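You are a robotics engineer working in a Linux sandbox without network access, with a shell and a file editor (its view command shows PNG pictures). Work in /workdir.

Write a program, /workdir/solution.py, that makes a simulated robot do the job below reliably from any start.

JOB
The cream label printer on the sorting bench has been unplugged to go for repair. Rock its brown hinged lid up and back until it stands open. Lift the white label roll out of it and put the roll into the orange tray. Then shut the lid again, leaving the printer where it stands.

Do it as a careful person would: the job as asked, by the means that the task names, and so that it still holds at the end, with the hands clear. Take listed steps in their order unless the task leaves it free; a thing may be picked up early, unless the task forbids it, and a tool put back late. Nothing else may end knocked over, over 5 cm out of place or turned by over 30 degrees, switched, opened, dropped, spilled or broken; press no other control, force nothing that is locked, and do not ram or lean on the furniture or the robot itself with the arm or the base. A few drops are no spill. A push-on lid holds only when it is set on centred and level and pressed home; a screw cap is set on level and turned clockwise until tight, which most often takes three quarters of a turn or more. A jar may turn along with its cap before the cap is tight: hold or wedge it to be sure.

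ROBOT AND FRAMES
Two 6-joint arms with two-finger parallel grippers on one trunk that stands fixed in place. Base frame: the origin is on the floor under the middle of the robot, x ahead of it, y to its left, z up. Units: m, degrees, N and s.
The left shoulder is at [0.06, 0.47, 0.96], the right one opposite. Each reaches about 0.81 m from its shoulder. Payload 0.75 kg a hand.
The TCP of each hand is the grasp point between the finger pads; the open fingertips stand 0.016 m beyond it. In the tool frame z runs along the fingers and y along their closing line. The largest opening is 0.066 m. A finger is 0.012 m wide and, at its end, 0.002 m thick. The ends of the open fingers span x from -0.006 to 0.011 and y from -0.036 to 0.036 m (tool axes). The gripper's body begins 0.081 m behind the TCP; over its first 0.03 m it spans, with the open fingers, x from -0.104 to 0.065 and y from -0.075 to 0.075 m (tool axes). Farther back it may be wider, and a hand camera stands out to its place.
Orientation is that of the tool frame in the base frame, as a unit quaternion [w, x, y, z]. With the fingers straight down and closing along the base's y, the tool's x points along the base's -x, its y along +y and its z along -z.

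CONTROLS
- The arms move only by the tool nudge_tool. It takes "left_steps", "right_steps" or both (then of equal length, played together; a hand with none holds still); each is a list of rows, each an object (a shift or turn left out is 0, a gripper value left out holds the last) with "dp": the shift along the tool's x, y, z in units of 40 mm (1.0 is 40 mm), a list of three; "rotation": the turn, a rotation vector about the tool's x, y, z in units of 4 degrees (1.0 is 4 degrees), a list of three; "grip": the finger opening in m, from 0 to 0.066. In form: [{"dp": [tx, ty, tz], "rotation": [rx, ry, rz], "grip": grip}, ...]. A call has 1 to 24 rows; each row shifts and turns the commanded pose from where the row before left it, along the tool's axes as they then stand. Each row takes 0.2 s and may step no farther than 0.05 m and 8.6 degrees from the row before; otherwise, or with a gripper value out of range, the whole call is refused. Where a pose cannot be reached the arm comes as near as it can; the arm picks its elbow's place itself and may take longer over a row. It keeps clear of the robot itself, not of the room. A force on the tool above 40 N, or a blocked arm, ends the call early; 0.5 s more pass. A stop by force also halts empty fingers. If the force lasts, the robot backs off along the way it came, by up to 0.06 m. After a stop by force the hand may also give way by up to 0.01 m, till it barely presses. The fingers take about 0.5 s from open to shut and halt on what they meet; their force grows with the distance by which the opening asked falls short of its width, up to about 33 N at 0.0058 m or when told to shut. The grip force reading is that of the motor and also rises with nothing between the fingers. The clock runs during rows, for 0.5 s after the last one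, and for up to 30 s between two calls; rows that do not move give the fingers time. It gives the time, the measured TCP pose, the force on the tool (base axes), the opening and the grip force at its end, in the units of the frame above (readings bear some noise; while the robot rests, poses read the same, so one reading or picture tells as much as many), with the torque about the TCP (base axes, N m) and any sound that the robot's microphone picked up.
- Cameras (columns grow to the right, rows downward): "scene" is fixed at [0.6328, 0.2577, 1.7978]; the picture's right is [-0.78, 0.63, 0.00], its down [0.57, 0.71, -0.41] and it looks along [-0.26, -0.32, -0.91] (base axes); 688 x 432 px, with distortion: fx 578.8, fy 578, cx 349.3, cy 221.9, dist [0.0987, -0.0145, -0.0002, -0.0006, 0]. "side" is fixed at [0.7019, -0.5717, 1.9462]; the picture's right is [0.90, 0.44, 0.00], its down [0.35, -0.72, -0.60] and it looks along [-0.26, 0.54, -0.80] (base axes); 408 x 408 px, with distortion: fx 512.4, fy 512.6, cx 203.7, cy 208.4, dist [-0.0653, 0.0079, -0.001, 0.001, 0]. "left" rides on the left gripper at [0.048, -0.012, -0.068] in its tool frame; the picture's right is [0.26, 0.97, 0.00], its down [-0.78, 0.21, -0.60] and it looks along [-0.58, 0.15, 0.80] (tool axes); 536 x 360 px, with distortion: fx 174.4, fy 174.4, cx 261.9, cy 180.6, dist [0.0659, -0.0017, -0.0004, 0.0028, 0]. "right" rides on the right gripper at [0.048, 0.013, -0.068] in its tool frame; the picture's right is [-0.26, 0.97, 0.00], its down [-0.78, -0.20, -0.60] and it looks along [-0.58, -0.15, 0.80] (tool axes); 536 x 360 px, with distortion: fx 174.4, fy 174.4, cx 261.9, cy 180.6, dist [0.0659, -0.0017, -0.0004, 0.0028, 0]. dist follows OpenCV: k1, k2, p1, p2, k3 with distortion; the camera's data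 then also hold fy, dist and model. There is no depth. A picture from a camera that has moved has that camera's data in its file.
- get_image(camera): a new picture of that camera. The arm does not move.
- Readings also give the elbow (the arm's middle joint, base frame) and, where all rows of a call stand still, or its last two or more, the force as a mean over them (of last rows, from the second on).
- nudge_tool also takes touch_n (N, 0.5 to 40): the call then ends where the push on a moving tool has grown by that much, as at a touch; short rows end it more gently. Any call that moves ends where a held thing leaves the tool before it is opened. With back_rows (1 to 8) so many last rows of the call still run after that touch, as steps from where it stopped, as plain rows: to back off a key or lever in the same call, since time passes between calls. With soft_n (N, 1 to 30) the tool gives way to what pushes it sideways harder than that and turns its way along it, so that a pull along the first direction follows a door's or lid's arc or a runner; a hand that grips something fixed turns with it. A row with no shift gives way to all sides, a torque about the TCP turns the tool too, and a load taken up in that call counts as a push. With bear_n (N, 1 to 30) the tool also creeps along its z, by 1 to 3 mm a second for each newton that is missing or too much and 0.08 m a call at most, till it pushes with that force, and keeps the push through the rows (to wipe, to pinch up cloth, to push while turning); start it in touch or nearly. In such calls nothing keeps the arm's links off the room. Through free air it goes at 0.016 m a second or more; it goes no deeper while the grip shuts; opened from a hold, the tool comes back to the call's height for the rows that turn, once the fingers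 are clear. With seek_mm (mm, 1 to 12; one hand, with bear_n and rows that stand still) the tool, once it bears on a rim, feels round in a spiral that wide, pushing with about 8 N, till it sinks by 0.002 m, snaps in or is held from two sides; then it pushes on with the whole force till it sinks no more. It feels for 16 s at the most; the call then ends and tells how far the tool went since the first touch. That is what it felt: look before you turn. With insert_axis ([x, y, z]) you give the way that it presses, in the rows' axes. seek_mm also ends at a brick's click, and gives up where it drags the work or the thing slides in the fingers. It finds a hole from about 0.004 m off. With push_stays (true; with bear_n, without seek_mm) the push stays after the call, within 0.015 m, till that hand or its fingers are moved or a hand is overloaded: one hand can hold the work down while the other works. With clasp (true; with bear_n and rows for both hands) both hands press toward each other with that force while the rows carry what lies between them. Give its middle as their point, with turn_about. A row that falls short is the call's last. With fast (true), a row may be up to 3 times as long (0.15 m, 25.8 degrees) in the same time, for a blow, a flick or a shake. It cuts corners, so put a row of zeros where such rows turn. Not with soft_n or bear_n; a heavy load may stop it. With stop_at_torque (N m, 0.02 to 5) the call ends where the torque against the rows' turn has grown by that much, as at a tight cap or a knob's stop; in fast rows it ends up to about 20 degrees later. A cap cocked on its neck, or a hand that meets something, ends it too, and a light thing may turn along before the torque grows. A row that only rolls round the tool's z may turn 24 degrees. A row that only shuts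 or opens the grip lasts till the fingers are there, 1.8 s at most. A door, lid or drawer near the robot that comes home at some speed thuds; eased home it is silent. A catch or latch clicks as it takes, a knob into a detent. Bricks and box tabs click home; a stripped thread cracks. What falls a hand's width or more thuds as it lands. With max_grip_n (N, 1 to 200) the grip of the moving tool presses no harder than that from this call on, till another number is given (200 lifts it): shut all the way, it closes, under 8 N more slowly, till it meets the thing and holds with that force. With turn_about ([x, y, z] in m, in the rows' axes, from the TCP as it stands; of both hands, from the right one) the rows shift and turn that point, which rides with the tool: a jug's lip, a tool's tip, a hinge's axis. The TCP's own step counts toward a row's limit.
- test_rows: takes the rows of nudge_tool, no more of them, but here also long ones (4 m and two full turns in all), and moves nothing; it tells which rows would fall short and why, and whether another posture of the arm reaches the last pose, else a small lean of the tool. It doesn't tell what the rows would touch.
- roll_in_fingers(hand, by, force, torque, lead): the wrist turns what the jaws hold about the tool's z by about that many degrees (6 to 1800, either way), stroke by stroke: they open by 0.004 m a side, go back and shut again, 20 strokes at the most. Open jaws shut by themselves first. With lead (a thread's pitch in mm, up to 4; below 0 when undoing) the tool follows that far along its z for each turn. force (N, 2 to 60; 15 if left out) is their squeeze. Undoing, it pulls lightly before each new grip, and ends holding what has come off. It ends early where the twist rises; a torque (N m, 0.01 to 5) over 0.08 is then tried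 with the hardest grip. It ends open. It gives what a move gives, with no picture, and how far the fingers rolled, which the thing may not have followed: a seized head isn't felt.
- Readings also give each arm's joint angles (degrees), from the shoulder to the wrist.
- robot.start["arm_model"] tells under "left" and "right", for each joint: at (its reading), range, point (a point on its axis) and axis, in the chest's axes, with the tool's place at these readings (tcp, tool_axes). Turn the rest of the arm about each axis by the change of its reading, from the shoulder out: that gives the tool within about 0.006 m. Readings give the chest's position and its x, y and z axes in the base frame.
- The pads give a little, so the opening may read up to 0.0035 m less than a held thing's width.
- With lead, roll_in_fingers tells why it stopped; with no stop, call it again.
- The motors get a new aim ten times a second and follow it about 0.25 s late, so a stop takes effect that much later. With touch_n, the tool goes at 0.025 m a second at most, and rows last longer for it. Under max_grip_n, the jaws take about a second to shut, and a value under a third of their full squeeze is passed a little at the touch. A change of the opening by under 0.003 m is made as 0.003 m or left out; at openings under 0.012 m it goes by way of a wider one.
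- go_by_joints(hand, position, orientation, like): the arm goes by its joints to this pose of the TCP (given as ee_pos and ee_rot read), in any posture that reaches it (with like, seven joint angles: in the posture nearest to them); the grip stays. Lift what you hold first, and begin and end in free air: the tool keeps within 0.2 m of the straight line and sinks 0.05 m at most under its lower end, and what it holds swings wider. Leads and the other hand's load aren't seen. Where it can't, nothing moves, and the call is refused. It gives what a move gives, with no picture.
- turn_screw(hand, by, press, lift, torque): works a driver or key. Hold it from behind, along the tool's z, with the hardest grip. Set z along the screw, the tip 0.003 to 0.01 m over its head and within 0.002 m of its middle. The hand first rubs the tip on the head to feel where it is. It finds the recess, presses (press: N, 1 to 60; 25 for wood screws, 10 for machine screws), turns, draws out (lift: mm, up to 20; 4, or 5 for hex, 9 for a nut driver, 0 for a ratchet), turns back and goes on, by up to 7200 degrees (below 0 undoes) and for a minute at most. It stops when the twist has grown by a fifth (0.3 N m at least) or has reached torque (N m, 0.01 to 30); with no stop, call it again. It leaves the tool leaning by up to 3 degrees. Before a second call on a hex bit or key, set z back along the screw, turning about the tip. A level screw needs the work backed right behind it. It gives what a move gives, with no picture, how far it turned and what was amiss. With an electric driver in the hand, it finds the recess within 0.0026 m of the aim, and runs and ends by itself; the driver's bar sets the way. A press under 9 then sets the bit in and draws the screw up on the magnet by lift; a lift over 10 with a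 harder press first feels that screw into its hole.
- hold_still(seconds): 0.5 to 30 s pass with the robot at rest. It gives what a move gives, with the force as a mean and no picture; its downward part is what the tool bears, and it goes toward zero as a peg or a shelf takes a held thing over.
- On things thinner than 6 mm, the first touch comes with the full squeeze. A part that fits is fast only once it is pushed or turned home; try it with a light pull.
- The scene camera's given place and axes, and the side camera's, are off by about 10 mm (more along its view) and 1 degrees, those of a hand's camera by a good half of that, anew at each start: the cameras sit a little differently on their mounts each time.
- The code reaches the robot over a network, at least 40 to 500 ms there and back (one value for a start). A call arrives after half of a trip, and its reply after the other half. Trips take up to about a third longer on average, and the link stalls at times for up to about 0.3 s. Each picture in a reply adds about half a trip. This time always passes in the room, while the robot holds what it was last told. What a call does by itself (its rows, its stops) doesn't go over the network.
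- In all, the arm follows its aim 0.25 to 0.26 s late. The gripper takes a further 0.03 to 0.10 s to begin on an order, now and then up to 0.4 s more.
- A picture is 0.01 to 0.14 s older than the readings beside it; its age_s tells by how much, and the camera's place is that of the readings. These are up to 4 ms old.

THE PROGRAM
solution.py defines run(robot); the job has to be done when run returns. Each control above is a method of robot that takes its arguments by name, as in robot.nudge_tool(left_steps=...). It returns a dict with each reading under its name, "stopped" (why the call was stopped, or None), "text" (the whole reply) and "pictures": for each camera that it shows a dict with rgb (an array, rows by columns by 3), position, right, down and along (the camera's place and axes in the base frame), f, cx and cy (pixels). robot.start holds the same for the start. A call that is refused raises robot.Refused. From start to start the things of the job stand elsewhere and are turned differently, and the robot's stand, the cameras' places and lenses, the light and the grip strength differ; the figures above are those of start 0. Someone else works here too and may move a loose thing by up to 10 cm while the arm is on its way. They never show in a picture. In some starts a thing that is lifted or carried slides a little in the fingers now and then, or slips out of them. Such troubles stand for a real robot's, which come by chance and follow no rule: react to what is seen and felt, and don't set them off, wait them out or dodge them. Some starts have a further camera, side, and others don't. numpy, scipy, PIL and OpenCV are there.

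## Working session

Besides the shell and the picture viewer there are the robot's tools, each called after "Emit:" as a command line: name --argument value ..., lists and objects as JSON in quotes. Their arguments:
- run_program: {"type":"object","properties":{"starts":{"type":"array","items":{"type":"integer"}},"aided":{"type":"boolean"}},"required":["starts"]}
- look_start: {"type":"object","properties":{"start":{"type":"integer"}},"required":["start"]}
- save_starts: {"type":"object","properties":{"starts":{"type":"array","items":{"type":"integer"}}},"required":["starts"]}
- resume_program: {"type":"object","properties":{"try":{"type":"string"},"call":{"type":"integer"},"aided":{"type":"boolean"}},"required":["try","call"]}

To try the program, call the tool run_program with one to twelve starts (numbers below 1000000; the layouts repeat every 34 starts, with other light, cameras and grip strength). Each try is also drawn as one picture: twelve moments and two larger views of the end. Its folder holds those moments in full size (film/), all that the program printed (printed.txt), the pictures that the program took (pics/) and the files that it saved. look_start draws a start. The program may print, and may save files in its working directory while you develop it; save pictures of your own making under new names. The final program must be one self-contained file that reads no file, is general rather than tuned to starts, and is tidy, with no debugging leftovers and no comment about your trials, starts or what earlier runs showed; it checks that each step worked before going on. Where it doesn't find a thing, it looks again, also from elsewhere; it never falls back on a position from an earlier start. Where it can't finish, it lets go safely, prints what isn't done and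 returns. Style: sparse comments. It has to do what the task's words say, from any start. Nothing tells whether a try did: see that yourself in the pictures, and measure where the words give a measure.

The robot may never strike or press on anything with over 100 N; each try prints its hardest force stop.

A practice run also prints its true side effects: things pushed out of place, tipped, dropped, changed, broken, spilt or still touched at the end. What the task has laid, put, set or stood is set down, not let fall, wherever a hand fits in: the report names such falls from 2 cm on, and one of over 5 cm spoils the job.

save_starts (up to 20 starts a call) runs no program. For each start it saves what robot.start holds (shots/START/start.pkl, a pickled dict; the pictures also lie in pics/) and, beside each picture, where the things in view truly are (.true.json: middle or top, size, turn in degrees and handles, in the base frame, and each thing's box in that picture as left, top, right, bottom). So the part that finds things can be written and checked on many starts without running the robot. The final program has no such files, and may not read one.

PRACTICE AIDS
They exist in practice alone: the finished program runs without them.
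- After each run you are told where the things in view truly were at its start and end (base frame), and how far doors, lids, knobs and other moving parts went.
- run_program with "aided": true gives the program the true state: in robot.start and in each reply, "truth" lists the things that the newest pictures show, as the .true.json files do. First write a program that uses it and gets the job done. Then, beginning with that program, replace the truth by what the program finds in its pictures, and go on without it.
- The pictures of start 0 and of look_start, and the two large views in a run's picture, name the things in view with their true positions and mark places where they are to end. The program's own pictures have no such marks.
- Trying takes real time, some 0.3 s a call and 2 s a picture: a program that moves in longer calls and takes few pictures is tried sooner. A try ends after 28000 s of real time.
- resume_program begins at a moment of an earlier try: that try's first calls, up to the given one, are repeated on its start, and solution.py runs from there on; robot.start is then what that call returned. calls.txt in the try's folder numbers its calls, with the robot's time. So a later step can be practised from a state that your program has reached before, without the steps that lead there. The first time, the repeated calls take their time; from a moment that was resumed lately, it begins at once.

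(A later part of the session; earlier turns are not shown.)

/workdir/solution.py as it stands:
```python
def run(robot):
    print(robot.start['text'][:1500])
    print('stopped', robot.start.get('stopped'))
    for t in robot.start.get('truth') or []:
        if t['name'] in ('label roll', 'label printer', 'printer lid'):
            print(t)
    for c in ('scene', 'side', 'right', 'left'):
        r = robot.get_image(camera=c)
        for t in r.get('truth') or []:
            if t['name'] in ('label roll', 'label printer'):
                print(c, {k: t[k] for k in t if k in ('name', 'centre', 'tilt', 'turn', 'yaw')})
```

Emit:
resume_program --try "028_start2025" --call 39 --aided true

```text
start 2025: the program ran to its end; ended at 67 s after 4 calls; force stops 0; side effects: label roll is still touched; picture: runs/030_start2025/film.png
truly, at the start (base frame, m): printer lid middle [0.562, -0.08, 0.981], turned to -0.0 degrees (shut 0.0, open 95.0); lost property tray middle [0.432, 0.231, 0.875], turned 36.0 degrees; print button middle [0.484, -0.125, 0.954], slid to -0.0 (shut 0.0, open 0.004); printer switch middle [0.483, -0.035, 0.954], turned to -0.0 degrees (shut 0.0, open 18.0); label dial middle [0.462, -0.047, 0.901], turned to 0.0 degrees (shut 0.0, open 180.0); label printer middle [0.508, -0.08, 0.905], turned -90.0 degrees
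truly, at the end (base frame, m): printer lid middle [0.649, -0.08, 1.007], turned to 94.8 degrees (shut 0.0, open 95.0); label roll middle [0.57, -0.079, 0.989], turned -90.0 degrees; lost property tray middle [0.432, 0.231, 0.875], turned 36.0 degrees; printer switch middle [0.483, -0.035, 0.954], turned to -0.0 degrees (shut 0.0, open 18.0); print button middle [0.484, -0.125, 0.954], slid to -0.0 (shut 0.0, open 0.004); label printer middle [0.508, -0.08, 0.905], turned -90.0 degrees; label dial middle [0.462, -0.047, 0.901], turned to 0.0 degrees (shut 0.0, open 180.0); label printer cord middle [0.703, -0.057, 0.867]; label printer plug middle [0.726, 0.02, 0.881], turned 87.0 degrees; peg jaw middle [0.664, -0.256, 0.869], turned to -0.0 degrees (shut 0.0, open 14.0); clothes peg middle [0.66, -0.264, 0.869], turned -180.0 degrees; peg jaw middle [0.664, -0.276, 0.869], turned to -0.0 degrees (shut 0.0, open 14.0); clothes peg middle [0.66, -0.284, 0.869], turned -180.0 degrees; peg tub middle [0.68, -0.29, 0.885], turned -90.0 degrees; peg jaw middle [0.664, -0.296, 0.869], turned to -0.0 degrees (shut 0.0, open 14.0); clothes peg middle [0.66, -0.304, 0.869], turned -180.0 degrees
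truly, parts that move: printer lid turns from 0 (shut) to 95 (open) degrees: -0 at the start, -0 to 94.8 on the way, 94.8 at the end; print button slides from 0 (shut) to 4 (open) mm: -0 at the start, -0 to -0 on the way, -0 at the end; printer switch turns from 0 (shut) to 18 (open) degrees: -0 at the start, -0 to -0 on the way, -0 at the end; label dial turns from 0 (shut) to 180 (open) degrees: 0 at the start, 0 to 0 on the way, 0 at the end; peg jaw turns from 0 (shut) to 14 (open) degrees: -0 at the start, -0 to -0 on the way, -0 at the end; peg jaw turns from 0 (shut) to 14 (open) degrees: -0 at the start, -0 to -0 on the way, -0 at the end; peg jaw turns from 0 (shut) to 14 (open) degrees: -0 at the start, -0 to -0 on the way, -0 at the end; peg jaw turns from 0 (shut) to 14 (open) degrees: -0 at the start, -0 to -0 on the way, -0 at the end
clock: 66.4
left_ee_pos: [0.2987, 0.471, 1.192]
left_ee_rot: [0.015, 0.0, 1.0, -0.001]
left_wrist_force: [2.2, 0.1, 0.6]
left_torque: [-0.02, 0.02, 0.04]
left_grip_width: 0.0659
left_grasp_force: 0.1
left_joint angles: [-0.3, -18.4, 0.0, 83.1, 0.1, 113.6, -0.4]
left_elbow: [0.022, 0.47, 1.263]
right_ee_pos: [0.5629, -0.0864, 1.0093]
right_ee_rot: [0.432, 0.009, 0.902, -0.007]
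right_wrist_force: [-2.2, -1.5, -11.2]
right_torque: [0.23, -0.23, 0.3]
right_grip_width: 0.0594
right_grasp_force: 33.2
right_joint angles: [48.1, 35.5, 0.0, 61.2, -46.4, 54.9, 67.1]
right_elbow: [0.209, -0.304, 1.1699]
right joints allow a turn about the tool's z of: [100.0, -240.0]
chest position: [0.0001, 0.0, 0.96]
chest axes: [[1.0, 0.0, 0.0], [0.0, 1.0, 0.0], [0.0, 0.0, 1.0]]
stopped None
{'name': 'printer lid', 'centre': [0.649, -0.08, 1.007], 'handles': [[0.655, -0.08, 1.063]], 'moves': 'turns', 'axis': [0.0, 1.0, 0.0], 'pivot': [0.617, -0.08, 0.954], 'now': 94.8, 'shut_open': [0.0, 95.0]}
{'name': 'label printer', 'centre': [0.508, -0.08, 0.905], 'size': [0.15, 0.225, 0.091], 'yaw': -90.0, 'tilt': 0, 'foot_top_z': [0.86, 0.951]}
scene {'name': 'label roll', 'centre': [0.57, -0.079, 0.988], 'yaw': -90.0, 'tilt': 10}
scene {'name': 'label printer', 'centre': [0.508, -0.08, 0.905], 'yaw': -90.0, 'tilt': 0}
side {'name': 'label roll', 'centre': [0.57, -0.079, 0.988], 'yaw': -90.0, 'tilt': 10}
side {'name': 'label printer', 'centre': [0.508, -0.08, 0.905], 'yaw': -90.0, 'tilt': 0}
right {'name': 'label roll', 'centre': [0.57, -0.079, 0.988], 'yaw': -90.0, 'tilt': 10}
right {'name': 'label printer', 'centre': [0.508, -0.08, 0.905], 'yaw': -90.0, 'tilt': 0}
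left {'name': 'label roll', 'centre': [0.57, -0.079, 0.989], 'yaw': -90.0, 'tilt': 10}
left {'name': 'label printer', 'centre': [0.508, -0.08, 0.905], 'yaw': -90.0, 'tilt': 0}
```

```bash
cd /workdir && cat > dev/probe.py <<'EOF'
def run(robot):
    print([l for l in robot.start['text'].split('\n') if not l.startswith(('left_', 'chest'))])
    print('stopped', robot.start.get('stopped'))
EOF
cp dev/probe.py solution.py; ls runs/030_start2025 runs/028_start2025/pics | head -60
```

```text
runs/028_start2025/pics:
000_left.json
000_left.png
000_right.json
000_right.png
000_scene.json
000_scene.png
000_side.json
000_side.png
004_right.json
004_right.png
008_right.json
008_right.png
010_right.json
010_right.png
012_right.json
012_right.png
015_right.json
015_right.png
017_right.json
017_right.png
021_right.json
021_right.png
024_right.json
024_right.png
026_right.json
026_right.png
029_right.json
029_right.png
033_right.json
033_right.png
034_right.json
034_right.png
036_right.json
036_right.png
039_right.json
039_right.png
041_right.json
041_right.png
044_right.json
044_right.png
046_scene.json
046_scene.png
047_side.json
047_side.png
053_right.json
053_right.png
062_right.json
062_right.png
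063_right.json
063_right.png
065_right.json
065_right.png
070_right.json
070_right.png
073_right.json
073_right.png
075_right.json
075_right.png
078_right.json
```

Emit:
resume_program --try "028_start2025" --call 40

```text
start 2025: the program ran to its end; ended at 67 s after 0 calls; force stops 0; side effects: label roll is still touched; picture: runs/031_start2025/film.png
truly, at the start (base frame, m): printer lid middle [0.562, -0.08, 0.981], turned to -0.0 degrees (shut 0.0, open 95.0); lost property tray middle [0.432, 0.231, 0.875], turned 36.0 degrees; print button middle [0.484, -0.125, 0.954], slid to -0.0 (shut 0.0, open 0.004); printer switch middle [0.483, -0.035, 0.954], turned to -0.0 degrees (shut 0.0, open 18.0); label dial middle [0.462, -0.047, 0.901], turned to 0.0 degrees (shut 0.0, open 180.0); label printer middle [0.508, -0.08, 0.905], turned -90.0 degrees
truly, at the end (base frame, m): printer lid middle [0.649, -0.08, 1.007], turned to 94.8 degrees (shut 0.0, open 95.0); label roll middle [0.57, -0.078, 0.992], turned -90.0 degrees; lost property tray middle [0.432, 0.231, 0.875], turned 36.0 degrees; printer switch middle [0.483, -0.035, 0.954], turned to -0.0 degrees (shut 0.0, open 18.0); print button middle [0.484, -0.125, 0.954], slid to -0.0 (shut 0.0, open 0.004); label printer middle [0.508, -0.08, 0.905], turned -90.0 degrees; label printer cord middle [0.703, -0.057, 0.867]; label printer plug middle [0.726, 0.02, 0.881], turned 87.0 degrees; peg jaw middle [0.664, -0.256, 0.869], turned to -0.0 degrees (shut 0.0, open 14.0); clothes peg middle [0.66, -0.264, 0.869], turned -180.0 degrees; peg jaw middle [0.664, -0.276, 0.869], turned to -0.0 degrees (shut 0.0, open 14.0); clothes peg middle [0.66, -0.284, 0.869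], turned -180.0 degrees; peg tub middle [0.68, -0.29, 0.885], turned -90.0 degrees; peg jaw middle [0.664, -0.296, 0.869], turned to -0.0 degrees (shut 0.0, open 14.0); clothes peg middle [0.66, -0.304, 0.869], turned -180.0 degrees; peg jaw middle [0.664, -0.316, 0.869], turned to -0.0 degrees (shut 0.0, open 14.0)
truly, parts that move: printer lid turns from 0 (shut) to 95 (open) degrees: -0 at the start, -0 to 94.8 on the way, 94.8 at the end; print button slides from 0 (shut) to 4 (open) mm: -0 at the start, -0 to -0 on the way, -0 at the end; printer switch turns from 0 (shut) to 18 (open) degrees: -0 at the start, -0 to -0 on the way, -0 at the end; label dial turns from 0 (shut) to 180 (open) degrees: 0 at the start, 0 to 0 on the way, 0 at the end; peg jaw turns from 0 (shut) to 14 (open) degrees: -0 at the start, -0 to -0 on the way, -0 at the end; peg jaw turns from 0 (shut) to 14 (open) degrees: -0 at the start, -0 to -0 on the way, -0 at the end; peg jaw turns from 0 (shut) to 14 (open) degrees: -0 at the start, -0 to -0 on the way, -0 at the end; peg jaw turns from 0 (shut) to 14 (open) degrees: -0 at the start, -0 to -0 on the way, -0 at the end
['clock: 67.2', 'right_ee_pos: [0.5632, -0.0861, 1.0132]', 'right_ee_rot: [0.432, 0.009, 0.902, -0.006]', 'right_wrist_force: [-2.8, -2.2, -11.1]', 'right_torque: [0.23, -0.24, 0.3]', 'right_grip_width: 0.0594', 'right_grasp_force: 33.2', 'right_joint angles: [48.1, 35.5, 0.0, 60.5, -46.0, 55.4, 66.6]', 'right_elbow: [0.209, -0.304, 1.1699]', "right joints allow a turn about the tool's z of: [100.0, -240.0]"]
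stopped None
```

View /workdir/runs/028_start2025/film.png

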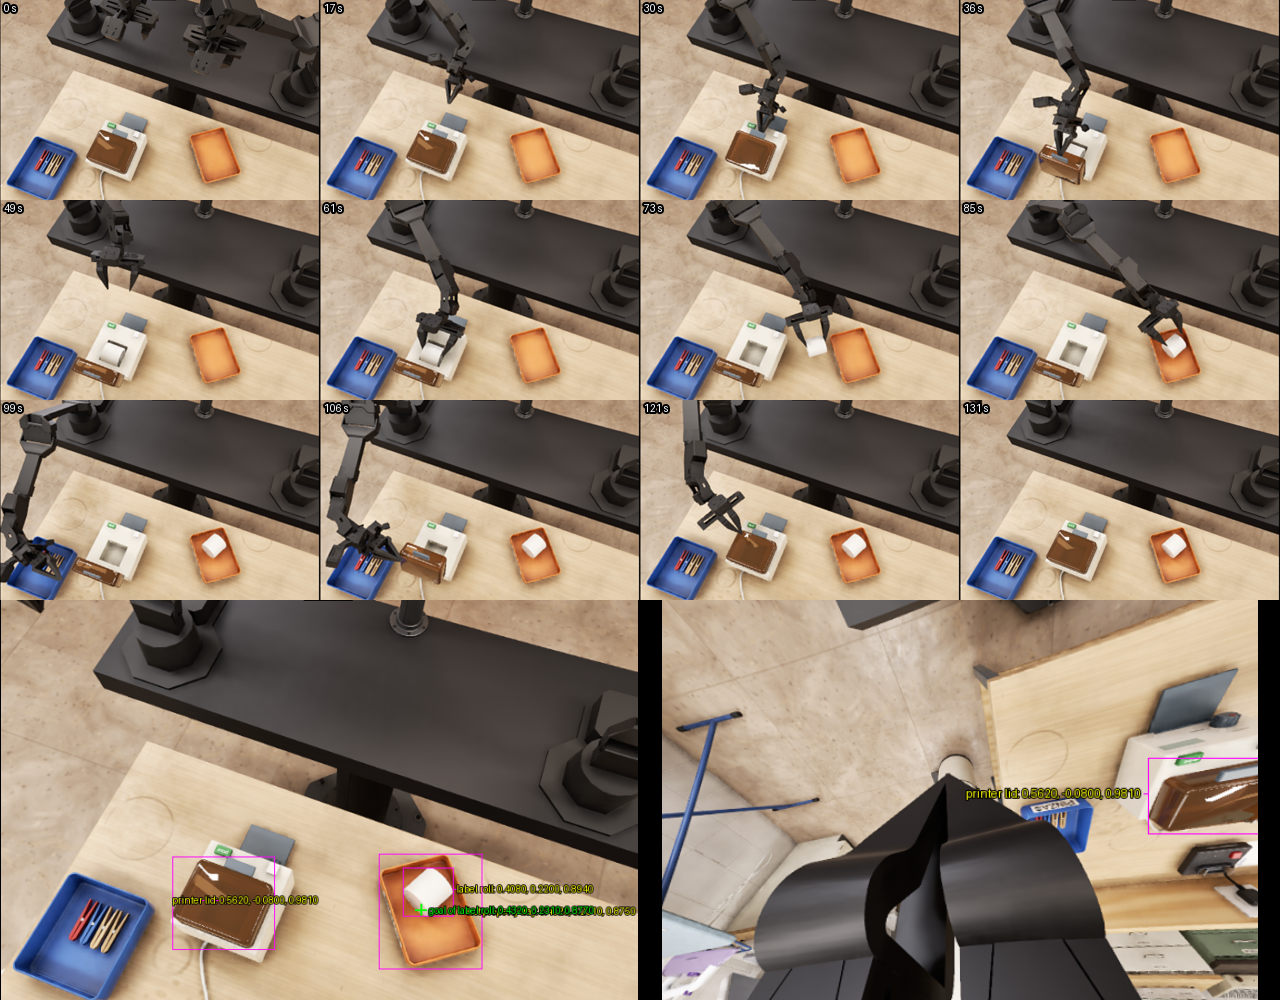

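```bash
cd /workdir && python - <<'EOF'
import glob
for d in ['028_start2025','029_start2025','028_start2026','029_start2026']:
    rows=[l.split() for l in open(f'runs/{d}/calls.txt')]
    t=[0]+[float(r[1]) for r in rows]
    print(d, ' '.join(f"{r[0]}{r[3][0] if r[3][:2]!='go' else 'J'}:{t[i+1]-t[i]:.1f}" for i,r in enumerate(rows) if r[3]!='get_image'))
EOF
grep -v "^  " runs/029_start2025/say.txt | cut -c1-150
```

```text
028_start2025 1J:9.2 2J:2.0 4n:2.4 5J:3.2 7n:2.3 9n:2.2 11n:1.9 13n:3.4 15n:2.2 16n:2.7 18n:4.1 20n:3.0 22n:3.6 24n:2.3 25J:3.8 28n:3.9 30n:1.9 32n:1.8 34n:2.7 36n:2.4 39n:2.3 40n:0.8 41n:5.5 42n:3.5 44n:2.5 45n:1.4 46n:0.9 47n:1.8 48n:2.4 49J:1.3 52J:2.1 54n:2.4 55J:3.2 56J:1.2 58n:2.4 60n:2.2 62n:4.5 64n:4.3 66n:4.2 68n:4.0 70n:2.2 72n:2.5 74n:3.7 76J:2.9
029_start2025 1J:8.0 2J:2.0 4n:2.2 5J:3.2 7n:2.2 9n:2.1 11n:1.8 13n:3.7 15n:2.2 16n:2.6 18n:2.8 20n:2.6 22n:3.3 24n:2.2 25J:3.9 28n:3.8 30n:2.0 32n:1.7 34n:2.5 36n:2.1 39n:2.2 40n:0.9 41n:5.4 42n:2.1 44n:2.5 45n:1.6 46n:0.9 47n:2.2 48n:2.5 49J:1.5 52J:1.9 54n:2.2 55J:3.2 56J:1.2 58n:2.3 60n:2.0 62n:4.2 64n:3.9 66n:3.9 68n:4.0 70n:2.3 72n:2.4 74n:3.4 76J:2.7
028_start2026 1J:8.2 3n:2.4 4J:3.3 6n:2.4 8n:2.0 10n:1.9 12n:3.2 14n:2.7 15n:2.6 17n:4.1 19n:2.8 21n:3.4 23n:2.1 24J:3.5 27n:3.7 29n:2.0 31n:1.7 33n:2.3 35n:2.3 38n:5.1 39n:1.2 40n:1.2 41n:1.0 42n:5.4 43n:1.0 45n:1.4 47n:2.6 48n:1.9 49n:0.8 50n:1.4 51n:2.6 52J:1.2 55J:1.7 57n:2.2 58J:3.2 59J:1.1 61n:1.9 63n:2.1 65n:4.3 67n:4.1 69n:4.6 71n:4.0 73n:2.0 75n:2.4 77n:3.3 79J:2.9
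029_start2026 1J:7.9 3n:2.4 4J:3.2 6n:2.1 8n:1.7 10n:1.7 12n:3.3 14n:2.4 15n:2.6 17n:3.9 19n:2.7 21n:3.2 23n:2.1 24J:3.4 27n:3.6 29n:1.8 31n:1.6 33n:2.3 35n:2.0 38n:4.6 39n:1.0 40n:5.4 41n:0.8 43n:2.6 44n:1.8 45n:0.8 46n:1.4 47n:2.6 48J:1.2 51J:1.7 53n:2.2 54J:3.1 55J:1.2 57n:2.1 59n:2.1 61n:4.2 63n:3.8 65n:3.8 67n:3.5 69n:2.0 71n:2.2 73n:3.2 75J:2.6
1 go_by l 0 t8.0 [ 301.1  469.7 1191.4] F [11.6 -0.9 12.5] w65.9 g0  
2 go_by r 0 t10.0 [ 395.8 -114.  1083.7] F [ 8.8 17.6  6.8] w65.9 g0  
4 nudge r 3 t12.4 [ 396.  -114.5 1083.6] F [ 7.5 11.7  1.7] w0.0 g24  
5 go_by r 0 t15.6 [ 400.3  -96.1 1006.8] F [2.9 2.2 5.1] w0.0 g23  
7 nudge r 5 t17.9 [439.4 -94.9 976.3] F [ -9.3 -13.6   2. ] w0.0 g23  
9 nudge r 4 t20.1 [473.1 -91.7 967.4] F [ -9.9 -12.4   1.5] w0.0 g23  
11 nudge r 3 t22.0 [497.  -88.4 962.2] F [-10.5 -13.6   1.8] w0.0 g24  
13 nudge r 8 t25.8 [497.  -86.9 976.5] F [-4.7 -3.2  6.9] w38.5 g0  
15 nudge r 3 t28.1 [496.9 -87.  971.3] F [-1.3  0.4  4.3] w0.0 g26  
16 nudge r 10 t30.7 [ 540.5  -88.  1043.4] F [-13.  -13.3  -2.5] w0.0 g25  
18 nudge r 7 t33.7 [ 596.   -87.9 1068.5] F [-17.4 -16.7  -4. ] w0.0 g26  
20 nudge r 7 t36.5 [ 643.5  -87.3 1065.1] F [-24.2 -19.3  -5.1] w0.0 g25  
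22 nudge r 10 t40.0 [ 555.5  -94.3 1108.3] F [17.8 17.9  4.7] w0.0 g26  
24 nudge r 3 t42.4 [ 554.4  -95.2 1107.6] F [15.5 15.6  2. ] w65.9 g0  
25 go_by r 0 t46.3 [ 395.8 -125.8 1081.5] F [11.5 15.3  3.5] w65.9 g0  
28 nudge r 15 t51.1 [ 494.4  -87.7 1021.7] F [-10.7 -16.3  -4.6] w65.9 g0  
30 nudge r 3 t53.2 [ 517.9  -87.3 1004.1] F [-14.1 -16.5  -1.7] w65.9 g0  
32 nudge r 2 t55.0 [534.8 -87.4 993.1] F [-14.6 -16.2  -1.8] w65.9 g0  
34 nudge r 6 t57.7 [561.3 -86.6 970.8] F [-15.6 -17.1  -0.9] w65.9 g0  
36 nudge r 3 t60.0 [562.  -85.  971.1] F [-14.2 -14.8   0.4] w59.4 g33  
# tray [414.8 195.2 894. ] [46.8  0.  25. ]
# carry [105.7 105.6 105.6 105.7 104.3 104.3 102.6  86.5  62.5  44.   44.   44.   44.   44.   44.   44. ] 19.08585281484029 2.2798990934507453 0.03694
39 nudge r 6 t62.6 [ 562.   -84.5 1008.5] F [ -1.9  -1.8 -11.1] w59.4 g33  
40 nudge r 1 t63.5 [ 563.3  -84.9 1013.3] F [13.  15.7 -2.2] w59.4 g33  
41 nudge r 24 t68.9 [442.2 115.9 956.5] F [-11.3 -22.8   1.2] w59.4 g33  
42 nudge r 7 t71.0 [410.5 172.9 953.7] F [ -8.9 -25.2   2. ] w59.4 g33  
44 nudge r 8 t73.6 [410.5 178.2 924.4] F [2.  3.3 4. ] w59.4 g33  
45 nudge r 5 t75.2 [409.6 178.1 916.2] F [1.7 7.  3.7] w59.4 g33  
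46 nudge r 1 t76.1 [409.3 178.8 916.3] F [-2.  -3.7  5.3] w59.4 g32  
47 nudge r 3 t78.3 [410.  178.8 917. ] F [0.1 3.6 0.3] w65.9 g0  
48 nudge r 9 t80.8 [409.4 179.2 955.7] F [ 0.6 -0.5 -9.1] w65.9 g0  
49 go_by r 0 t82.3 [372.6 141.5 998.9] F [ -2.1  -4.1 -10.4] w65.9 g0  
# cand 23 [405.3 193.2 893.7] [45.9 -0. ] 67 71 shared 0 [  7.5  -1.3 -16. ] merit 0.88
# cand 23 [405.3 193.3 893.7] [48.6  0. ] 66 70 shared 0 [  7.5  -1.5 -16.1] merit 0.88
# cand 23 [405.1 193.2 893.8] [-129.7   -0.1] 65 71 shared 0 [  7.5  -1.4 -16.2] merit 0.86
52 go_by r 0 t85.1 [ 397.2 -125.  1087.2] F [11.2 16.2  3.6] w65.9 g0  
54 nudge r 3 t87.5 [ 397.5 -127.4 1086.6] F [10.6 14.   4. ] w0.0 g25  
55 go_by r 0 t90.7 [ 636.6 -251.3 1167.4] F [-25.6  -0.6  -6.3] w0.0 g24  
56 go_by r 0 t91.9 [ 695.6 -226.9 1041.3] F [-32.6  -4.   -0.4] w0.0 g24  
58 nudge r 5 t94.4 [ 695.8 -181.8 1039.1] F [-19.5  -5.1   1.4] w0.0 g24  
60 nudge r 4 t96.5 [ 694.9 -147.7 1042.8] F [ 0.5 -1.7  4.5] w0.0 g24  
62 nudge r 15 t100.9 [ 633.5 -147.  1063.2] F [31.3  6.5  0.7] w0.0 g25  
64 nudge r 12 t105.0 [ 590.5 -143.  1064.2] F [25.6  6.7  1.6] w0.0 g24  
66 nudge r 12 t109.1 [ 550.6 -138.4 1046.9] F [21.2  6.   1.1] w0.0 g24  
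68 nudge r 12 t113.2 [ 528.5 -137.3 1020.6] F [19.7  7.6  0.1] w0.0 g25  
70 nudge r 4 t115.6 [ 531.  -136.3 1015. ] F [7.8 2.9 9.5] w0.0 g24  
72 nudge r 5 t118.1 [ 532.3 -136.9 1012.2] F [ 5.7  2.8 10.9] w0.0 g24  heard: click 
74 nudge r 10 t121.6 [ 528.2 -198.9 1073.7] F [18.1  7.2  1.5] w0.0 g24  
76 go_by r 0 t124.5 [ 294.5 -466.2 1191.1] F [  0.3   0.8 -10.6] w0.0 g24  
cpu 23.802335816
```

Emit:
resume_program --try "028_start2025" --call 42

```text
start 2025: the program ran to its end; ended at 76 s after 0 calls; force stops 0; side effects: label roll is still touched; picture: runs/032_start2025/film.png
truly, at the start (base frame, m): printer lid middle [0.562, -0.08, 0.981], turned to -0.0 degrees (shut 0.0, open 95.0); lost property tray middle [0.432, 0.231, 0.875], turned 36.0 degrees; print button middle [0.484, -0.125, 0.954], slid to -0.0 (shut 0.0, open 0.004); printer switch middle [0.483, -0.035, 0.954], turned to -0.0 degrees (shut 0.0, open 18.0); label dial middle [0.462, -0.047, 0.901], turned to 0.0 degrees (shut 0.0, open 180.0); label printer middle [0.508, -0.08, 0.905], turned -90.0 degrees
truly, at the end (base frame, m): printer lid middle [0.649, -0.08, 1.007], turned to 94.8 degrees (shut 0.0, open 95.0); label roll middle [0.406, 0.206, 0.924], turned -28.0 degrees; lost property tray middle [0.432, 0.231, 0.875], turned 36.0 degrees; printer switch middle [0.483, -0.035, 0.954], turned to -0.0 degrees (shut 0.0, open 18.0); label dial middle [0.462, -0.047, 0.901], turned to 0.0 degrees (shut 0.0, open 180.0); tester button middle [0.688, 0.177, 0.887], slid to -0.0 (shut 0.0, open 0.004); label printer middle [0.508, -0.08, 0.905], turned -90.0 degrees; battery tester middle [0.71, 0.15, 0.88], turned -90.0 degrees; print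 button middle [0.484, -0.125, 0.954], slid to -0.0 (shut 0.0, open 0.004); battery tester spring contact middle [0.738, 0.176, 0.896], slid to -0.0 (shut 0.0, open 0.004); stained napkin middle [0.684, 0.396, 0.864], its own corners [[0.784, 0.309, 0.861], [0.778, 0.507, 0.861], [0.652, 0.407, 0.871], [0.585, 0.289, 0.861]], 88% lying open; label printer plug middle [0.726, 0.02, 0.881], turned 87.0 degrees; label printer cord middle [0.703, -0.057, 0.867]; rechargeable battery middle [0.8, 0.26, 0.867], turned 90.0 degrees
truly, parts that move: printer lid turns from 0 (shut) to 95 (open) degrees: -0 at the start, -0 to 94.8 on the way, 94.8 at the end; print button slides from 0 (shut) to 4 (open) mm: -0 at the start, -0 to -0 on the way, -0 at the end; printer switch turns from 0 (shut) to 18 (open) degrees: -0 at the start, -0 to -0 on the way, -0 at the end; label dial turns from 0 (shut) to 180 (open) degrees: 0 at the start, 0 to 0 on the way, 0 at the end; peg jaw turns from 0 (shut) to 14 (open) degrees: -0 at the start, -0 to -0 on the way, -0 at the end; peg jaw turns from 0 (shut) to 14 (open) degrees: -0 at the start, -0 to -0 on the way, -0 at the end; peg jaw turns from 0 (shut) to 14 (open) degrees: -0 at the start, -0 to -0 on the way, -0 at the end; peg jaw turns from 0 (shut) to 14 (open) degrees: -0 at the start, -0 to -0 on the way, -0 at the end
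['clock: 76.1', 'right_ee_pos: [0.4065, 0.1892, 0.9516]', 'right_ee_rot: [0.418, -0.438, 0.753, 0.258]', 'right_wrist_force: [-4.2, -8.1, 1.7]', 'right_torque: [-0.36, 0.28, -0.01]', 'right_grip_width: 0.0594', 'right_grasp_force: 33.2', 'right_joint angles: [62.4, 53.4, 0.0, 43.5, -1.3, 24.3, 2.9]', 'right_elbow: [0.188, -0.225, 1.0909]', "right joints allow a turn about the tool's z of: [170.0, -180.0]"]
stopped None
```

```bash
cd /workdir && grep -v "^  " runs/029_start2026/say.txt | cut -c1-150 | sed -n 18,60p
```

```text
33 nudge l 5 t53.9 [554.7  10.4 979.1] F [-19.7  25.   -2.4] w66.0 g0  
35 nudge l 3 t56.0 [555.3   9.3 979.6] F [-10.9  15.2  -1. ] w59.4 g33  
# tray [427.8 243.9 894. ] [13.4  0.  32. ]
# carry [105.9 105.9 105.9 105.9 107.2 114.  105.8  86.   62.   44.   44.   44.   44. ] 23.07157990135997 5.88136905882772 0.020253298826365063
38 nudge l 7 t60.8 [ 553.4    8.4 1013.3] F [-0.7  0.3 -9.7] w59.4 g33  
39 nudge l 2 t61.8 [ 553.5    8.8 1021.6] F [  9.8 -15.4  -3.6] w59.4 g33  
40 nudge l 24 t67.2 [418.4 222.9 965. ] F [ 10.6 -14.   -5.7] w59.4 g33  
41 nudge l 1 t68.0 [413.1 232.1 965.4] F [ 11.2 -13.   -5.8] w59.4 g33  
43 nudge l 9 t70.6 [411.2 231.4 931.5] F [1.  0.3 4. ] w59.4 g34  
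44 nudge l 6 t72.4 [410.7 231.  921.1] F [-0.6  1.3  4.2] w59.4 g33  
45 nudge l 1 t73.2 [410.  231.  919.6] F [ 4.5 -7.5  0.9] w59.4 g33  
46 nudge l 3 t74.6 [409.7 231.2 919.2] F [ 3.5 -4.1 -1. ] w66.0 g0  
47 nudge l 10 t77.2 [409.7 231.3 971.2] F [  0.3   0.3 -10.9] w66.0 g0  
48 go_by l 0 t78.4 [ 360.9  225.4 1011.4] F [  1.4   0.8 -10.8] w66.0 g0  
# cand 23 [437.4 244.5 894.8] [12.2 -0. ] 56 68 shared 0 [ 18.9  -4.9 -22. ] merit 0.77
51 go_by l 0 t80.6 [ 389.7   60.  1086.5] F [-8.1 17.8 -8.2] w66.0 g0  
53 nudge l 3 t82.9 [ 389.8   58.9 1087. ] F [-4.8  8.5 -3.1] w0.0 g25  
54 go_by l 0 t86.0 [ 635.8  185.8 1154.4] F [-24.    6.3  -5.5] w0.0 g24  
55 go_by l 0 t87.2 [ 690.1  154.5 1027.6] F [-29.1   8.9   0.2] w0.0 g24  
57 nudge l 5 t89.3 [ 685.2  108.3 1027.8] F [-28.2  10.6   0.1] w0.0 g24  
59 nudge l 5 t91.5 [ 684.   72. 1028.] F [-18.6   9.    3.6] w0.0 g25  
61 nudge l 16 t95.7 [ 627.2   76.1 1041.6] F [-3.6  0.3 -9.4] w0.0 g25  
63 nudge l 12 t99.6 [ 583.4   75.6 1046.8] F [ 27.2 -11.1   0.8] w0.0 g24  
65 nudge l 12 t103.4 [ 545.5   73.6 1032.3] F [ 22.8 -11.6   0.8] w0.0 g24  
67 nudge l 11 t107.0 [ 523.9   73.6 1011.6] F [ 18.2 -10.8   0.1] w0.0 g25  
69 nudge l 3 t109.1 [ 526.    72.3 1010.4] F [ 8.5 -4.9 12.4] w0.0 g25  
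71 nudge l 5 t111.4 [ 526.8   71.  1007.5] F [14.3 -7.3 16.1] w0.0 g24  heard: click 
73 nudge l 10 t114.7 [ 527.   136.7 1059. ] F [ 20.7 -10.    2.1] w0.0 g24  
75 go_by l 0 t117.4 [ 303.4  472.8 1189.2] F [13.2 -1.4 10.8] w0.0 g24  
cpu 25.303038417
```

Emit:
resume_program --try "028_start2025" --call 56

```text
start 2025: the program ran to its end; ended at 98 s after 0 calls; force stops 1, the hardest at 40 N; side effects: none; picture: runs/033_start2025/film.png
truly, at the start (base frame, m): printer lid middle [0.562, -0.08, 0.981], turned to -0.0 degrees (shut 0.0, open 95.0); lost property tray middle [0.432, 0.231, 0.875], turned 36.0 degrees; print button middle [0.484, -0.125, 0.954], slid to -0.0 (shut 0.0, open 0.004); printer switch middle [0.483, -0.035, 0.954], turned to -0.0 degrees (shut 0.0, open 18.0); label dial middle [0.462, -0.047, 0.901], turned to 0.0 degrees (shut 0.0, open 180.0); label printer middle [0.508, -0.08, 0.905], turned -90.0 degrees
truly, at the end (base frame, m): printer lid middle [0.649, -0.08, 1.007], turned to 94.8 degrees (shut 0.0, open 95.0); label roll middle [0.41, 0.221, 0.894], turned -29.0 degrees; lost property tray middle [0.432, 0.231, 0.875], turned 36.0 degrees; peg jaw middle [0.664, -0.256, 0.869], turned to -0.0 degrees (shut 0.0, open 14.0); clothes peg middle [0.66, -0.264, 0.869], turned -180.0 degrees; peg tub middle [0.68, -0.29, 0.885], turned -90.0 degrees; peg jaw middle [0.664, -0.276, 0.869], turned to -0.0 degrees (shut 0.0, open 14.0); clothes peg middle [0.66, -0.284, 0.869], turned -180.0 degrees; peg jaw middle [0.664, -0.296, 0.869], turned to -0.0 degrees (shut 0.0, open 14.0); clothes peg middle [0.66, -0.304, 0.869], turned -180.0 degrees; peg jaw middle [0.664, -0.316, 0.869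], turned to -0.0 degrees (shut 0.0, open 14.0); clothes peg middle [0.66, -0.324, 0.869], turned -180.0 degrees; label printer cord middle [0.703, -0.057, 0.867]; print button middle [0.484, -0.125, 0.954], slid to -0.0 (shut 0.0, open 0.004); label printer middle [0.508, -0.08, 0.905], turned -90.0 degrees; label printer plug middle [0.726, 0.02, 0.881], turned 87.0 degrees
truly, parts that move: printer lid turns from 0 (shut) to 95 (open) degrees: -0 at the start, -0 to 94.8 on the way, 94.8 at the end; print button slides from 0 (shut) to 4 (open) mm: -0 at the start, -0 to -0 on the way, -0 at the end; printer switch turns from 0 (shut) to 18 (open) degrees: -0 at the start, -0 to -0 on the way, -0 at the end; label dial turns from 0 (shut) to 180 (open) degrees: 0 at the start, 0 to 0 on the way, 0 at the end; peg jaw turns from 0 (shut) to 14 (open) degrees: -0 at the start, -0 to -0 on the way, -0 at the end; peg jaw turns from 0 (shut) to 14 (open) degrees: -0 at the start, -0 to -0 on the way, -0 at the end; peg jaw turns from 0 (shut) to 14 (open) degrees: -0 at the start, -0 to -0 on the way, -0 at the end; peg jaw turns from 0 (shut) to 14 (open) degrees: -0 at the start, -0 to -0 on the way, -0 at the end
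['clock: 97.5', 'right_ee_pos: [0.6963, -0.2277, 1.0419]', 'right_ee_rot: [0.09, 0.143, 0.708, 0.686]', 'right_wrist_force: [-32.4, -3.8, -1.0]', 'right_torque: [-0.03, 0.02, 0.46]', 'right_grip_width: 0.0', 'right_grasp_force: 26.0', 'right_joint angles: [5.4, 53.7, 0.0, 43.9, 90.7, 65.7, -3.2]', 'right_elbow: [0.336, -0.444, 1.0899]', 'stops so far: 1, the hardest at 40 N']
stopped None
```

Emit:
resume_program --try "028_start2025" --call 55

```text
start 2025: the program ran to its end; ended at 96 s after 0 calls; force stops 1, the hardest at 40 N; side effects: none; picture: runs/034_start2025/film.png
truly, at the start (base frame, m): printer lid middle [0.562, -0.08, 0.981], turned to -0.0 degrees (shut 0.0, open 95.0); lost property tray middle [0.432, 0.231, 0.875], turned 36.0 degrees; print button middle [0.484, -0.125, 0.954], slid to -0.0 (shut 0.0, open 0.004); printer switch middle [0.483, -0.035, 0.954], turned to -0.0 degrees (shut 0.0, open 18.0); label dial middle [0.462, -0.047, 0.901], turned to 0.0 degrees (shut 0.0, open 180.0); label printer middle [0.508, -0.08, 0.905], turned -90.0 degrees
truly, at the end (base frame, m): printer lid middle [0.649, -0.08, 1.007], turned to 94.8 degrees (shut 0.0, open 95.0); label roll middle [0.41, 0.221, 0.894], turned -29.0 degrees; lost property tray middle [0.432, 0.231, 0.875], turned 36.0 degrees; print button middle [0.484, -0.125, 0.954], slid to -0.0 (shut 0.0, open 0.004); peg jaw middle [0.664, -0.256, 0.869], turned to -0.0 degrees (shut 0.0, open 14.0); peg tub middle [0.68, -0.29, 0.885], turned -90.0 degrees; clothes peg middle [0.66, -0.264, 0.869], turned -180.0 degrees; peg jaw middle [0.664, -0.276, 0.869], turned to -0.0 degrees (shut 0.0, open 14.0); clothes peg middle [0.66, -0.284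, 0.869], turned -180.0 degrees; peg jaw middle [0.664, -0.296, 0.869], turned to -0.0 degrees (shut 0.0, open 14.0); clothes peg middle [0.66, -0.304, 0.869], turned -180.0 degrees; peg jaw middle [0.664, -0.316, 0.869], turned to -0.0 degrees (shut 0.0, open 14.0); clothes peg middle [0.66, -0.324, 0.869], turned -180.0 degrees; label printer middle [0.508, -0.08, 0.905], turned -90.0 degrees; printer switch middle [0.483, -0.035, 0.954], turned to -0.0 degrees (shut 0.0, open 18.0); label printer cord middle [0.703, -0.057, 0.867]
truly, parts that move: printer lid turns from 0 (shut) to 95 (open) degrees: -0 at the start, -0 to 94.8 on the way, 94.8 at the end; print button slides from 0 (shut) to 4 (open) mm: -0 at the start, -0 to -0 on the way, -0 at the end; printer switch turns from 0 (shut) to 18 (open) degrees: -0 at the start, -0 to -0 on the way, -0 at the end; label dial turns from 0 (shut) to 180 (open) degrees: 0 at the start, 0 to 0 on the way, 0 at the end; peg jaw turns from 0 (shut) to 14 (open) degrees: -0 at the start, -0 to -0 on the way, -0 at the end; peg jaw turns from 0 (shut) to 14 (open) degrees: -0 at the start, -0 to -0 on the way, -0 at the end; peg jaw turns from 0 (shut) to 14 (open) degrees: -0 at the start, -0 to -0 on the way, -0 at the end; peg jaw turns from 0 (shut) to 14 (open) degrees: -0 at the start, -0 to -0 on the way, -0 at the end
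['clock: 96.2', 'right_ee_pos: [0.6371, -0.2517, 1.1679]', 'right_ee_rot: [0.088, 0.14, 0.708, 0.687]', 'right_wrist_force: [-26.8, 0.4, -6.7]', 'right_torque: [-0.11, -0.01, -0.44]', 'right_grip_width: 0.0', 'right_grasp_force: 26.0', 'right_joint angles: [3.3, 33.3, 0.0, 57.0, 87.6, 68.2, 4.4]', 'right_elbow: [0.274, -0.458, 1.1779]', 'stops so far: 1, the hardest at 40 N']
stopped None
```

Emit:
resume_program --try "028_start2025" --call 45

```text
start 2025: the program ran to its end; ended at 81 s after 0 calls; force stops 0; side effects: label roll is still touched; picture: runs/035_start2025/film.png
truly, at the start (base frame, m): printer lid middle [0.562, -0.08, 0.981], turned to -0.0 degrees (shut 0.0, open 95.0); lost property tray middle [0.432, 0.231, 0.875], turned 36.0 degrees; print button middle [0.484, -0.125, 0.954], slid to -0.0 (shut 0.0, open 0.004); printer switch middle [0.483, -0.035, 0.954], turned to -0.0 degrees (shut 0.0, open 18.0); label dial middle [0.462, -0.047, 0.901], turned to 0.0 degrees (shut 0.0, open 180.0); label printer middle [0.508, -0.08, 0.905], turned -90.0 degrees
truly, at the end (base frame, m): printer lid middle [0.649, -0.08, 1.007], turned to 94.8 degrees (shut 0.0, open 95.0); label roll middle [0.405, 0.211, 0.894], turned -29.0 degrees; lost property tray middle [0.432, 0.231, 0.875], turned 36.0 degrees; printer switch middle [0.483, -0.035, 0.954], turned to -0.0 degrees (shut 0.0, open 18.0); label dial middle [0.462, -0.047, 0.901], turned to 0.0 degrees (shut 0.0, open 180.0); tester button middle [0.688, 0.177, 0.887], slid to -0.0 (shut 0.0, open 0.004); label printer middle [0.508, -0.08, 0.905], turned -90.0 degrees; battery tester middle [0.71, 0.15, 0.88], turned -90.0 degrees; print button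 middle [0.484, -0.125, 0.954], slid to -0.0 (shut 0.0, open 0.004); battery tester spring contact middle [0.738, 0.176, 0.896], slid to -0.0 (shut 0.0, open 0.004); stained napkin middle [0.684, 0.396, 0.864], its own corners [[0.784, 0.309, 0.861], [0.778, 0.507, 0.861], [0.652, 0.407, 0.871], [0.585, 0.289, 0.861]], 88% lying open; label printer plug middle [0.726, 0.02, 0.881], turned 87.0 degrees; label printer cord middle [0.703, -0.057, 0.867]; rechargeable battery middle [0.8, 0.26, 0.867], turned 90.0 degrees; rechargeable battery middle [0.84, 0.26, 0.867], turned 90.0 degrees
truly, parts that move: printer lid turns from 0 (shut) to 95 (open) degrees: -0 at the start, -0 to 94.8 on the way, 94.8 at the end; print button slides from 0 (shut) to 4 (open) mm: -0 at the start, -0 to -0 on the way, -0 at the end; printer switch turns from 0 (shut) to 18 (open) degrees: -0 at the start, -0 to -0 on the way, -0 at the end; label dial turns from 0 (shut) to 180 (open) degrees: 0 at the start, 0 to 0 on the way, 0 at the end; peg jaw turns from 0 (shut) to 14 (open) degrees: -0 at the start, -0 to -0 on the way, -0 at the end; peg jaw turns from 0 (shut) to 14 (open) degrees: -0 at the start, -0 to -0 on the way, -0 at the end; peg jaw turns from 0 (shut) to 14 (open) degrees: -0 at the start, -0 to -0 on the way, -0 at the end; peg jaw turns from 0 (shut) to 14 (open) degrees: -0 at the start, -0 to -0 on the way, -0 at the end
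['clock: 80.5', 'right_ee_pos: [0.4053, 0.1943, 0.9166]', 'right_ee_rot: [0.404, -0.438, 0.762, 0.254]', 'right_wrist_force: [0.6, 4.1, 4.7]', 'right_torque: [-0.45, 0.19, -0.02]', 'right_grip_width: 0.0594', 'right_grasp_force: 33.2', 'right_joint angles: [62.6, 57.4, 0.0, 41.4, -1.0, 24.1, 3.5]', 'right_elbow: [0.191, -0.217, 1.0709]', "right joints allow a turn about the tool's z of: [170.0, -180.0]"]
stopped None
```

Emit:
resume_program --try "028_start2025" --call 52

```text
start 2025: the program ran to its end; ended at 91 s after 0 calls; force stops 1, the hardest at 40 N; side effects: none; picture: runs/036_start2025/film.png
truly, at the start (base frame, m): printer lid middle [0.562, -0.08, 0.981], turned to -0.0 degrees (shut 0.0, open 95.0); lost property tray middle [0.432, 0.231, 0.875], turned 36.0 degrees; print button middle [0.484, -0.125, 0.954], slid to -0.0 (shut 0.0, open 0.004); printer switch middle [0.483, -0.035, 0.954], turned to -0.0 degrees (shut 0.0, open 18.0); label dial middle [0.462, -0.047, 0.901], turned to 0.0 degrees (shut 0.0, open 180.0); label printer middle [0.508, -0.08, 0.905], turned -90.0 degrees
truly, at the end (base frame, m): printer lid middle [0.649, -0.08, 1.007], turned to 94.8 degrees (shut 0.0, open 95.0); label roll middle [0.41, 0.221, 0.894], turned -29.0 degrees; lost property tray middle [0.432, 0.231, 0.875], turned 36.0 degrees; print button middle [0.484, -0.125, 0.954], slid to -0.0 (shut 0.0, open 0.004); printer switch middle [0.483, -0.035, 0.954], turned to -0.0 degrees (shut 0.0, open 18.0); label dial middle [0.462, -0.047, 0.901], turned to 0.0 degrees (shut 0.0, open 180.0); label printer middle [0.508, -0.08, 0.905], turned -90.0 degrees; peg jaw middle [0.664, -0.256, 0.869], turned to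 -0.0 degrees (shut 0.0, open 14.0); clothes peg middle [0.66, -0.264, 0.869], turned -180.0 degrees; peg jaw middle [0.664, -0.276, 0.869], turned to -0.0 degrees (shut 0.0, open 14.0); clothes peg middle [0.66, -0.284, 0.869], turned -180.0 degrees; label printer cord middle [0.703, -0.057, 0.867]; peg jaw middle [0.664, -0.296, 0.869], turned to -0.0 degrees (shut 0.0, open 14.0); clothes peg middle [0.66, -0.304, 0.869], turned -180.0 degrees; peg tub middle [0.68, -0.29, 0.885], turned -90.0 degrees; peg jaw middle [0.664, -0.316, 0.869], turned to -0.0 degrees (shut 0.0, open 14.0)
truly, parts that move: printer lid turns from 0 (shut) to 95 (open) degrees: -0 at the start, -0 to 94.8 on the way, 94.8 at the end; print button slides from 0 (shut) to 4 (open) mm: -0 at the start, -0 to -0 on the way, -0 at the end; printer switch turns from 0 (shut) to 18 (open) degrees: -0 at the start, -0 to -0 on the way, -0 at the end; label dial turns from 0 (shut) to 180 (open) degrees: 0 at the start, 0 to 0 on the way, 0 at the end; tester button slides from 0 (shut) to 4 (open) mm: -0 at the start, -0 to -0 on the way, -0 at the end; battery tester spring contact slides from 0 (shut) to 4 (open) mm: -0 at the start, -0 to -0 on the way, -0 at the end; peg jaw turns from 0 (shut) to 14 (open) degrees: -0 at the start, -0 to -0 on the way, -0 at the end; peg jaw turns from 0 (shut) to 14 (open) degrees: -0 at the start, -0 to -0 on the way, -0 at the end
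['clock: 90.5', 'right_ee_pos: [0.3964, -0.1259, 1.0866]', 'right_ee_rot: [0.33, -0.109, 0.936, 0.055]', 'right_wrist_force: [9.6, 15.5, 4.0]', 'right_torque: [0.4, -0.11, 0.21]', 'right_grip_width: 0.0659', 'right_grasp_force: 0.0', 'right_joint angles: [55.1, 3.4, 0.0, 89.3, -27.7, 58.2, 50.4]', 'right_elbow: [0.104, -0.407, 1.2559]', 'stops so far: 1, the hardest at 40 N']
stopped None
```

Emit:
resume_program --try "028_start2025" --call 47

```text
start 2025: the program ran to its end; ended at 84 s after 0 calls; force stops 0; side effects: none; picture: runs/037_start2025/film.png
truly, at the start (base frame, m): printer lid middle [0.562, -0.08, 0.981], turned to -0.0 degrees (shut 0.0, open 95.0); lost property tray middle [0.432, 0.231, 0.875], turned 36.0 degrees; print button middle [0.484, -0.125, 0.954], slid to -0.0 (shut 0.0, open 0.004); printer switch middle [0.483, -0.035, 0.954], turned to -0.0 degrees (shut 0.0, open 18.0); label dial middle [0.462, -0.047, 0.901], turned to 0.0 degrees (shut 0.0, open 180.0); label printer middle [0.508, -0.08, 0.905], turned -90.0 degrees
truly, at the end (base frame, m): printer lid middle [0.649, -0.08, 1.007], turned to 94.8 degrees (shut 0.0, open 95.0); label roll middle [0.41, 0.221, 0.894], turned -29.0 degrees; lost property tray middle [0.432, 0.231, 0.875], turned 36.0 degrees; printer switch middle [0.483, -0.035, 0.954], turned to -0.0 degrees (shut 0.0, open 18.0); label dial middle [0.462, -0.047, 0.901], turned to 0.0 degrees (shut 0.0, open 180.0); tester button middle [0.688, 0.177, 0.887], slid to -0.0 (shut 0.0, open 0.004); label printer middle [0.508, -0.08, 0.905], turned -90.0 degrees; battery tester middle [0.71, 0.15, 0.88], turned -90.0 degrees; print button middle [0.484, -0.125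, 0.954], slid to -0.0 (shut 0.0, open 0.004); battery tester spring contact middle [0.738, 0.176, 0.896], slid to -0.0 (shut 0.0, open 0.004); stained napkin middle [0.684, 0.396, 0.864], its own corners [[0.784, 0.309, 0.861], [0.778, 0.507, 0.861], [0.652, 0.407, 0.871], [0.585, 0.289, 0.861]], 88% lying open; label printer plug middle [0.726, 0.02, 0.881], turned 87.0 degrees; label printer cord middle [0.703, -0.057, 0.867]; rechargeable battery middle [0.8, 0.26, 0.867], turned 90.0 degrees; rechargeable battery middle [0.84, 0.26, 0.867], turned 90.0 degrees
truly, parts that move: printer lid turns from 0 (shut) to 95 (open) degrees: -0 at the start, -0 to 94.8 on the way, 94.8 at the end; print button slides from 0 (shut) to 4 (open) mm: -0 at the start, -0 to -0 on the way, -0 at the end; printer switch turns from 0 (shut) to 18 (open) degrees: -0 at the start, -0 to -0 on the way, -0 at the end; label dial turns from 0 (shut) to 180 (open) degrees: 0 at the start, 0 to 0 on the way, 0 at the end; tester button slides from 0 (shut) to 4 (open) mm: -0 at the start, -0 to -0 on the way, -0 at the end; battery tester spring contact slides from 0 (shut) to 4 (open) mm: -0 at the start, -0 to -0 on the way, -0 at the end
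['clock: 83.6', 'right_ee_pos: [0.4054, 0.1943, 0.9166]', 'right_ee_rot: [0.404, -0.439, 0.762, 0.254]', 'right_wrist_force: [-1.5, -4.0, 0.4]', 'right_mean force: [-2.47, -4.34, 0.28]', 'right_torque: [-0.25, 0.04, 0.04]', 'right_grip_width: 0.0659', 'right_grasp_force: 0.1', 'right_joint angles: [62.6, 57.5, 0.0, 41.3, -1.0, 24.3, 3.3]', 'right_elbow: [0.1909, -0.217, 1.071]', "right joints allow a turn about the tool's z of: [170.0, -180.0]"]
stopped None
```

Emit:
resume_program --try "028_start2025" --call 48

```text
start 2025: the program ran to its end; ended at 86 s after 0 calls; force stops 1, the hardest at 40 N; side effects: none; picture: runs/038_start2025/film.png
truly, at the start (base frame, m): printer lid middle [0.562, -0.08, 0.981], turned to -0.0 degrees (shut 0.0, open 95.0); lost property tray middle [0.432, 0.231, 0.875], turned 36.0 degrees; print button middle [0.484, -0.125, 0.954], slid to -0.0 (shut 0.0, open 0.004); printer switch middle [0.483, -0.035, 0.954], turned to -0.0 degrees (shut 0.0, open 18.0); label dial middle [0.462, -0.047, 0.901], turned to 0.0 degrees (shut 0.0, open 180.0); label printer middle [0.508, -0.08, 0.905], turned -90.0 degrees
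truly, at the end (base frame, m): printer lid middle [0.649, -0.08, 1.007], turned to 94.8 degrees (shut 0.0, open 95.0); label roll middle [0.41, 0.221, 0.894], turned -29.0 degrees; lost property tray middle [0.432, 0.231, 0.875], turned 36.0 degrees; printer switch middle [0.483, -0.035, 0.954], turned to -0.0 degrees (shut 0.0, open 18.0); label dial middle [0.462, -0.047, 0.901], turned to 0.0 degrees (shut 0.0, open 180.0); tester button middle [0.688, 0.177, 0.887], slid to -0.0 (shut 0.0, open 0.004); label printer middle [0.508, -0.08, 0.905], turned -90.0 degrees; battery tester middle [0.71, 0.15, 0.88], turned -90.0 degrees; print button middle [0.484, -0.125, 0.954], slid to -0.0 (shut 0.0, open 0.004); battery tester spring contact middle [0.738, 0.176, 0.896], slid to -0.0 (shut 0.0, open 0.004); stained napkin middle [0.684, 0.396, 0.864], its own corners [[0.784, 0.309, 0.861], [0.778, 0.507, 0.861], [0.652, 0.407, 0.871], [0.585, 0.289, 0.861]], 88% lying open; label printer plug middle [0.726, 0.02, 0.881], turned 87.0 degrees; label printer cord middle [0.703, -0.057, 0.867]; rechargeable battery middle [0.8, 0.26, 0.867], turned 90.0 degrees
truly, parts that move: printer lid turns from 0 (shut) to 95 (open) degrees: -0 at the start, -0 to 94.8 on the way, 94.8 at the end; print button slides from 0 (shut) to 4 (open) mm: -0 at the start, -0 to -0 on the way, -0 at the end; printer switch turns from 0 (shut) to 18 (open) degrees: -0 at the start, -0 to -0 on the way, -0 at the end; label dial turns from 0 (shut) to 180 (open) degrees: 0 at the start, 0 to 0 on the way, 0 at the end; tester button slides from 0 (shut) to 4 (open) mm: -0 at the start, -0 to -0 on the way, -0 at the end; battery tester spring contact slides from 0 (shut) to 4 (open) mm: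 -0 at the start, -0 to -0 on the way, -0 at the end
['clock: 86.3', 'right_ee_pos: [0.4049, 0.1963, 0.9577]', 'right_ee_rot: [0.417, -0.432, 0.755, 0.264]', 'right_wrist_force: [-1.5, 0.4, 0.7]', 'right_torque: [-0.15, 0.03, -0.01]', 'right_grip_width: 0.0659', 'right_grasp_force: 0.0', 'right_joint angles: [62.8, 55.1, 0.0, 39.3, -1.4, 26.6, 4.2]', 'right_elbow: [0.188, -0.221, 1.0829]', "right joints allow a turn about the tool's z of: [170.0, -180.0]", 'stops so far: 1, the hardest at 40 N', 'stopped in row 10 (right hand): the force on the tool passed its limit at 40 N (the readings are from after the stop); the commanded pose is now the measured one']
stopped stopped in row 10 (right hand): the force on the tool passed its limit at 40 N (the readings are from after the stop); the commanded pose is now the measured one
```

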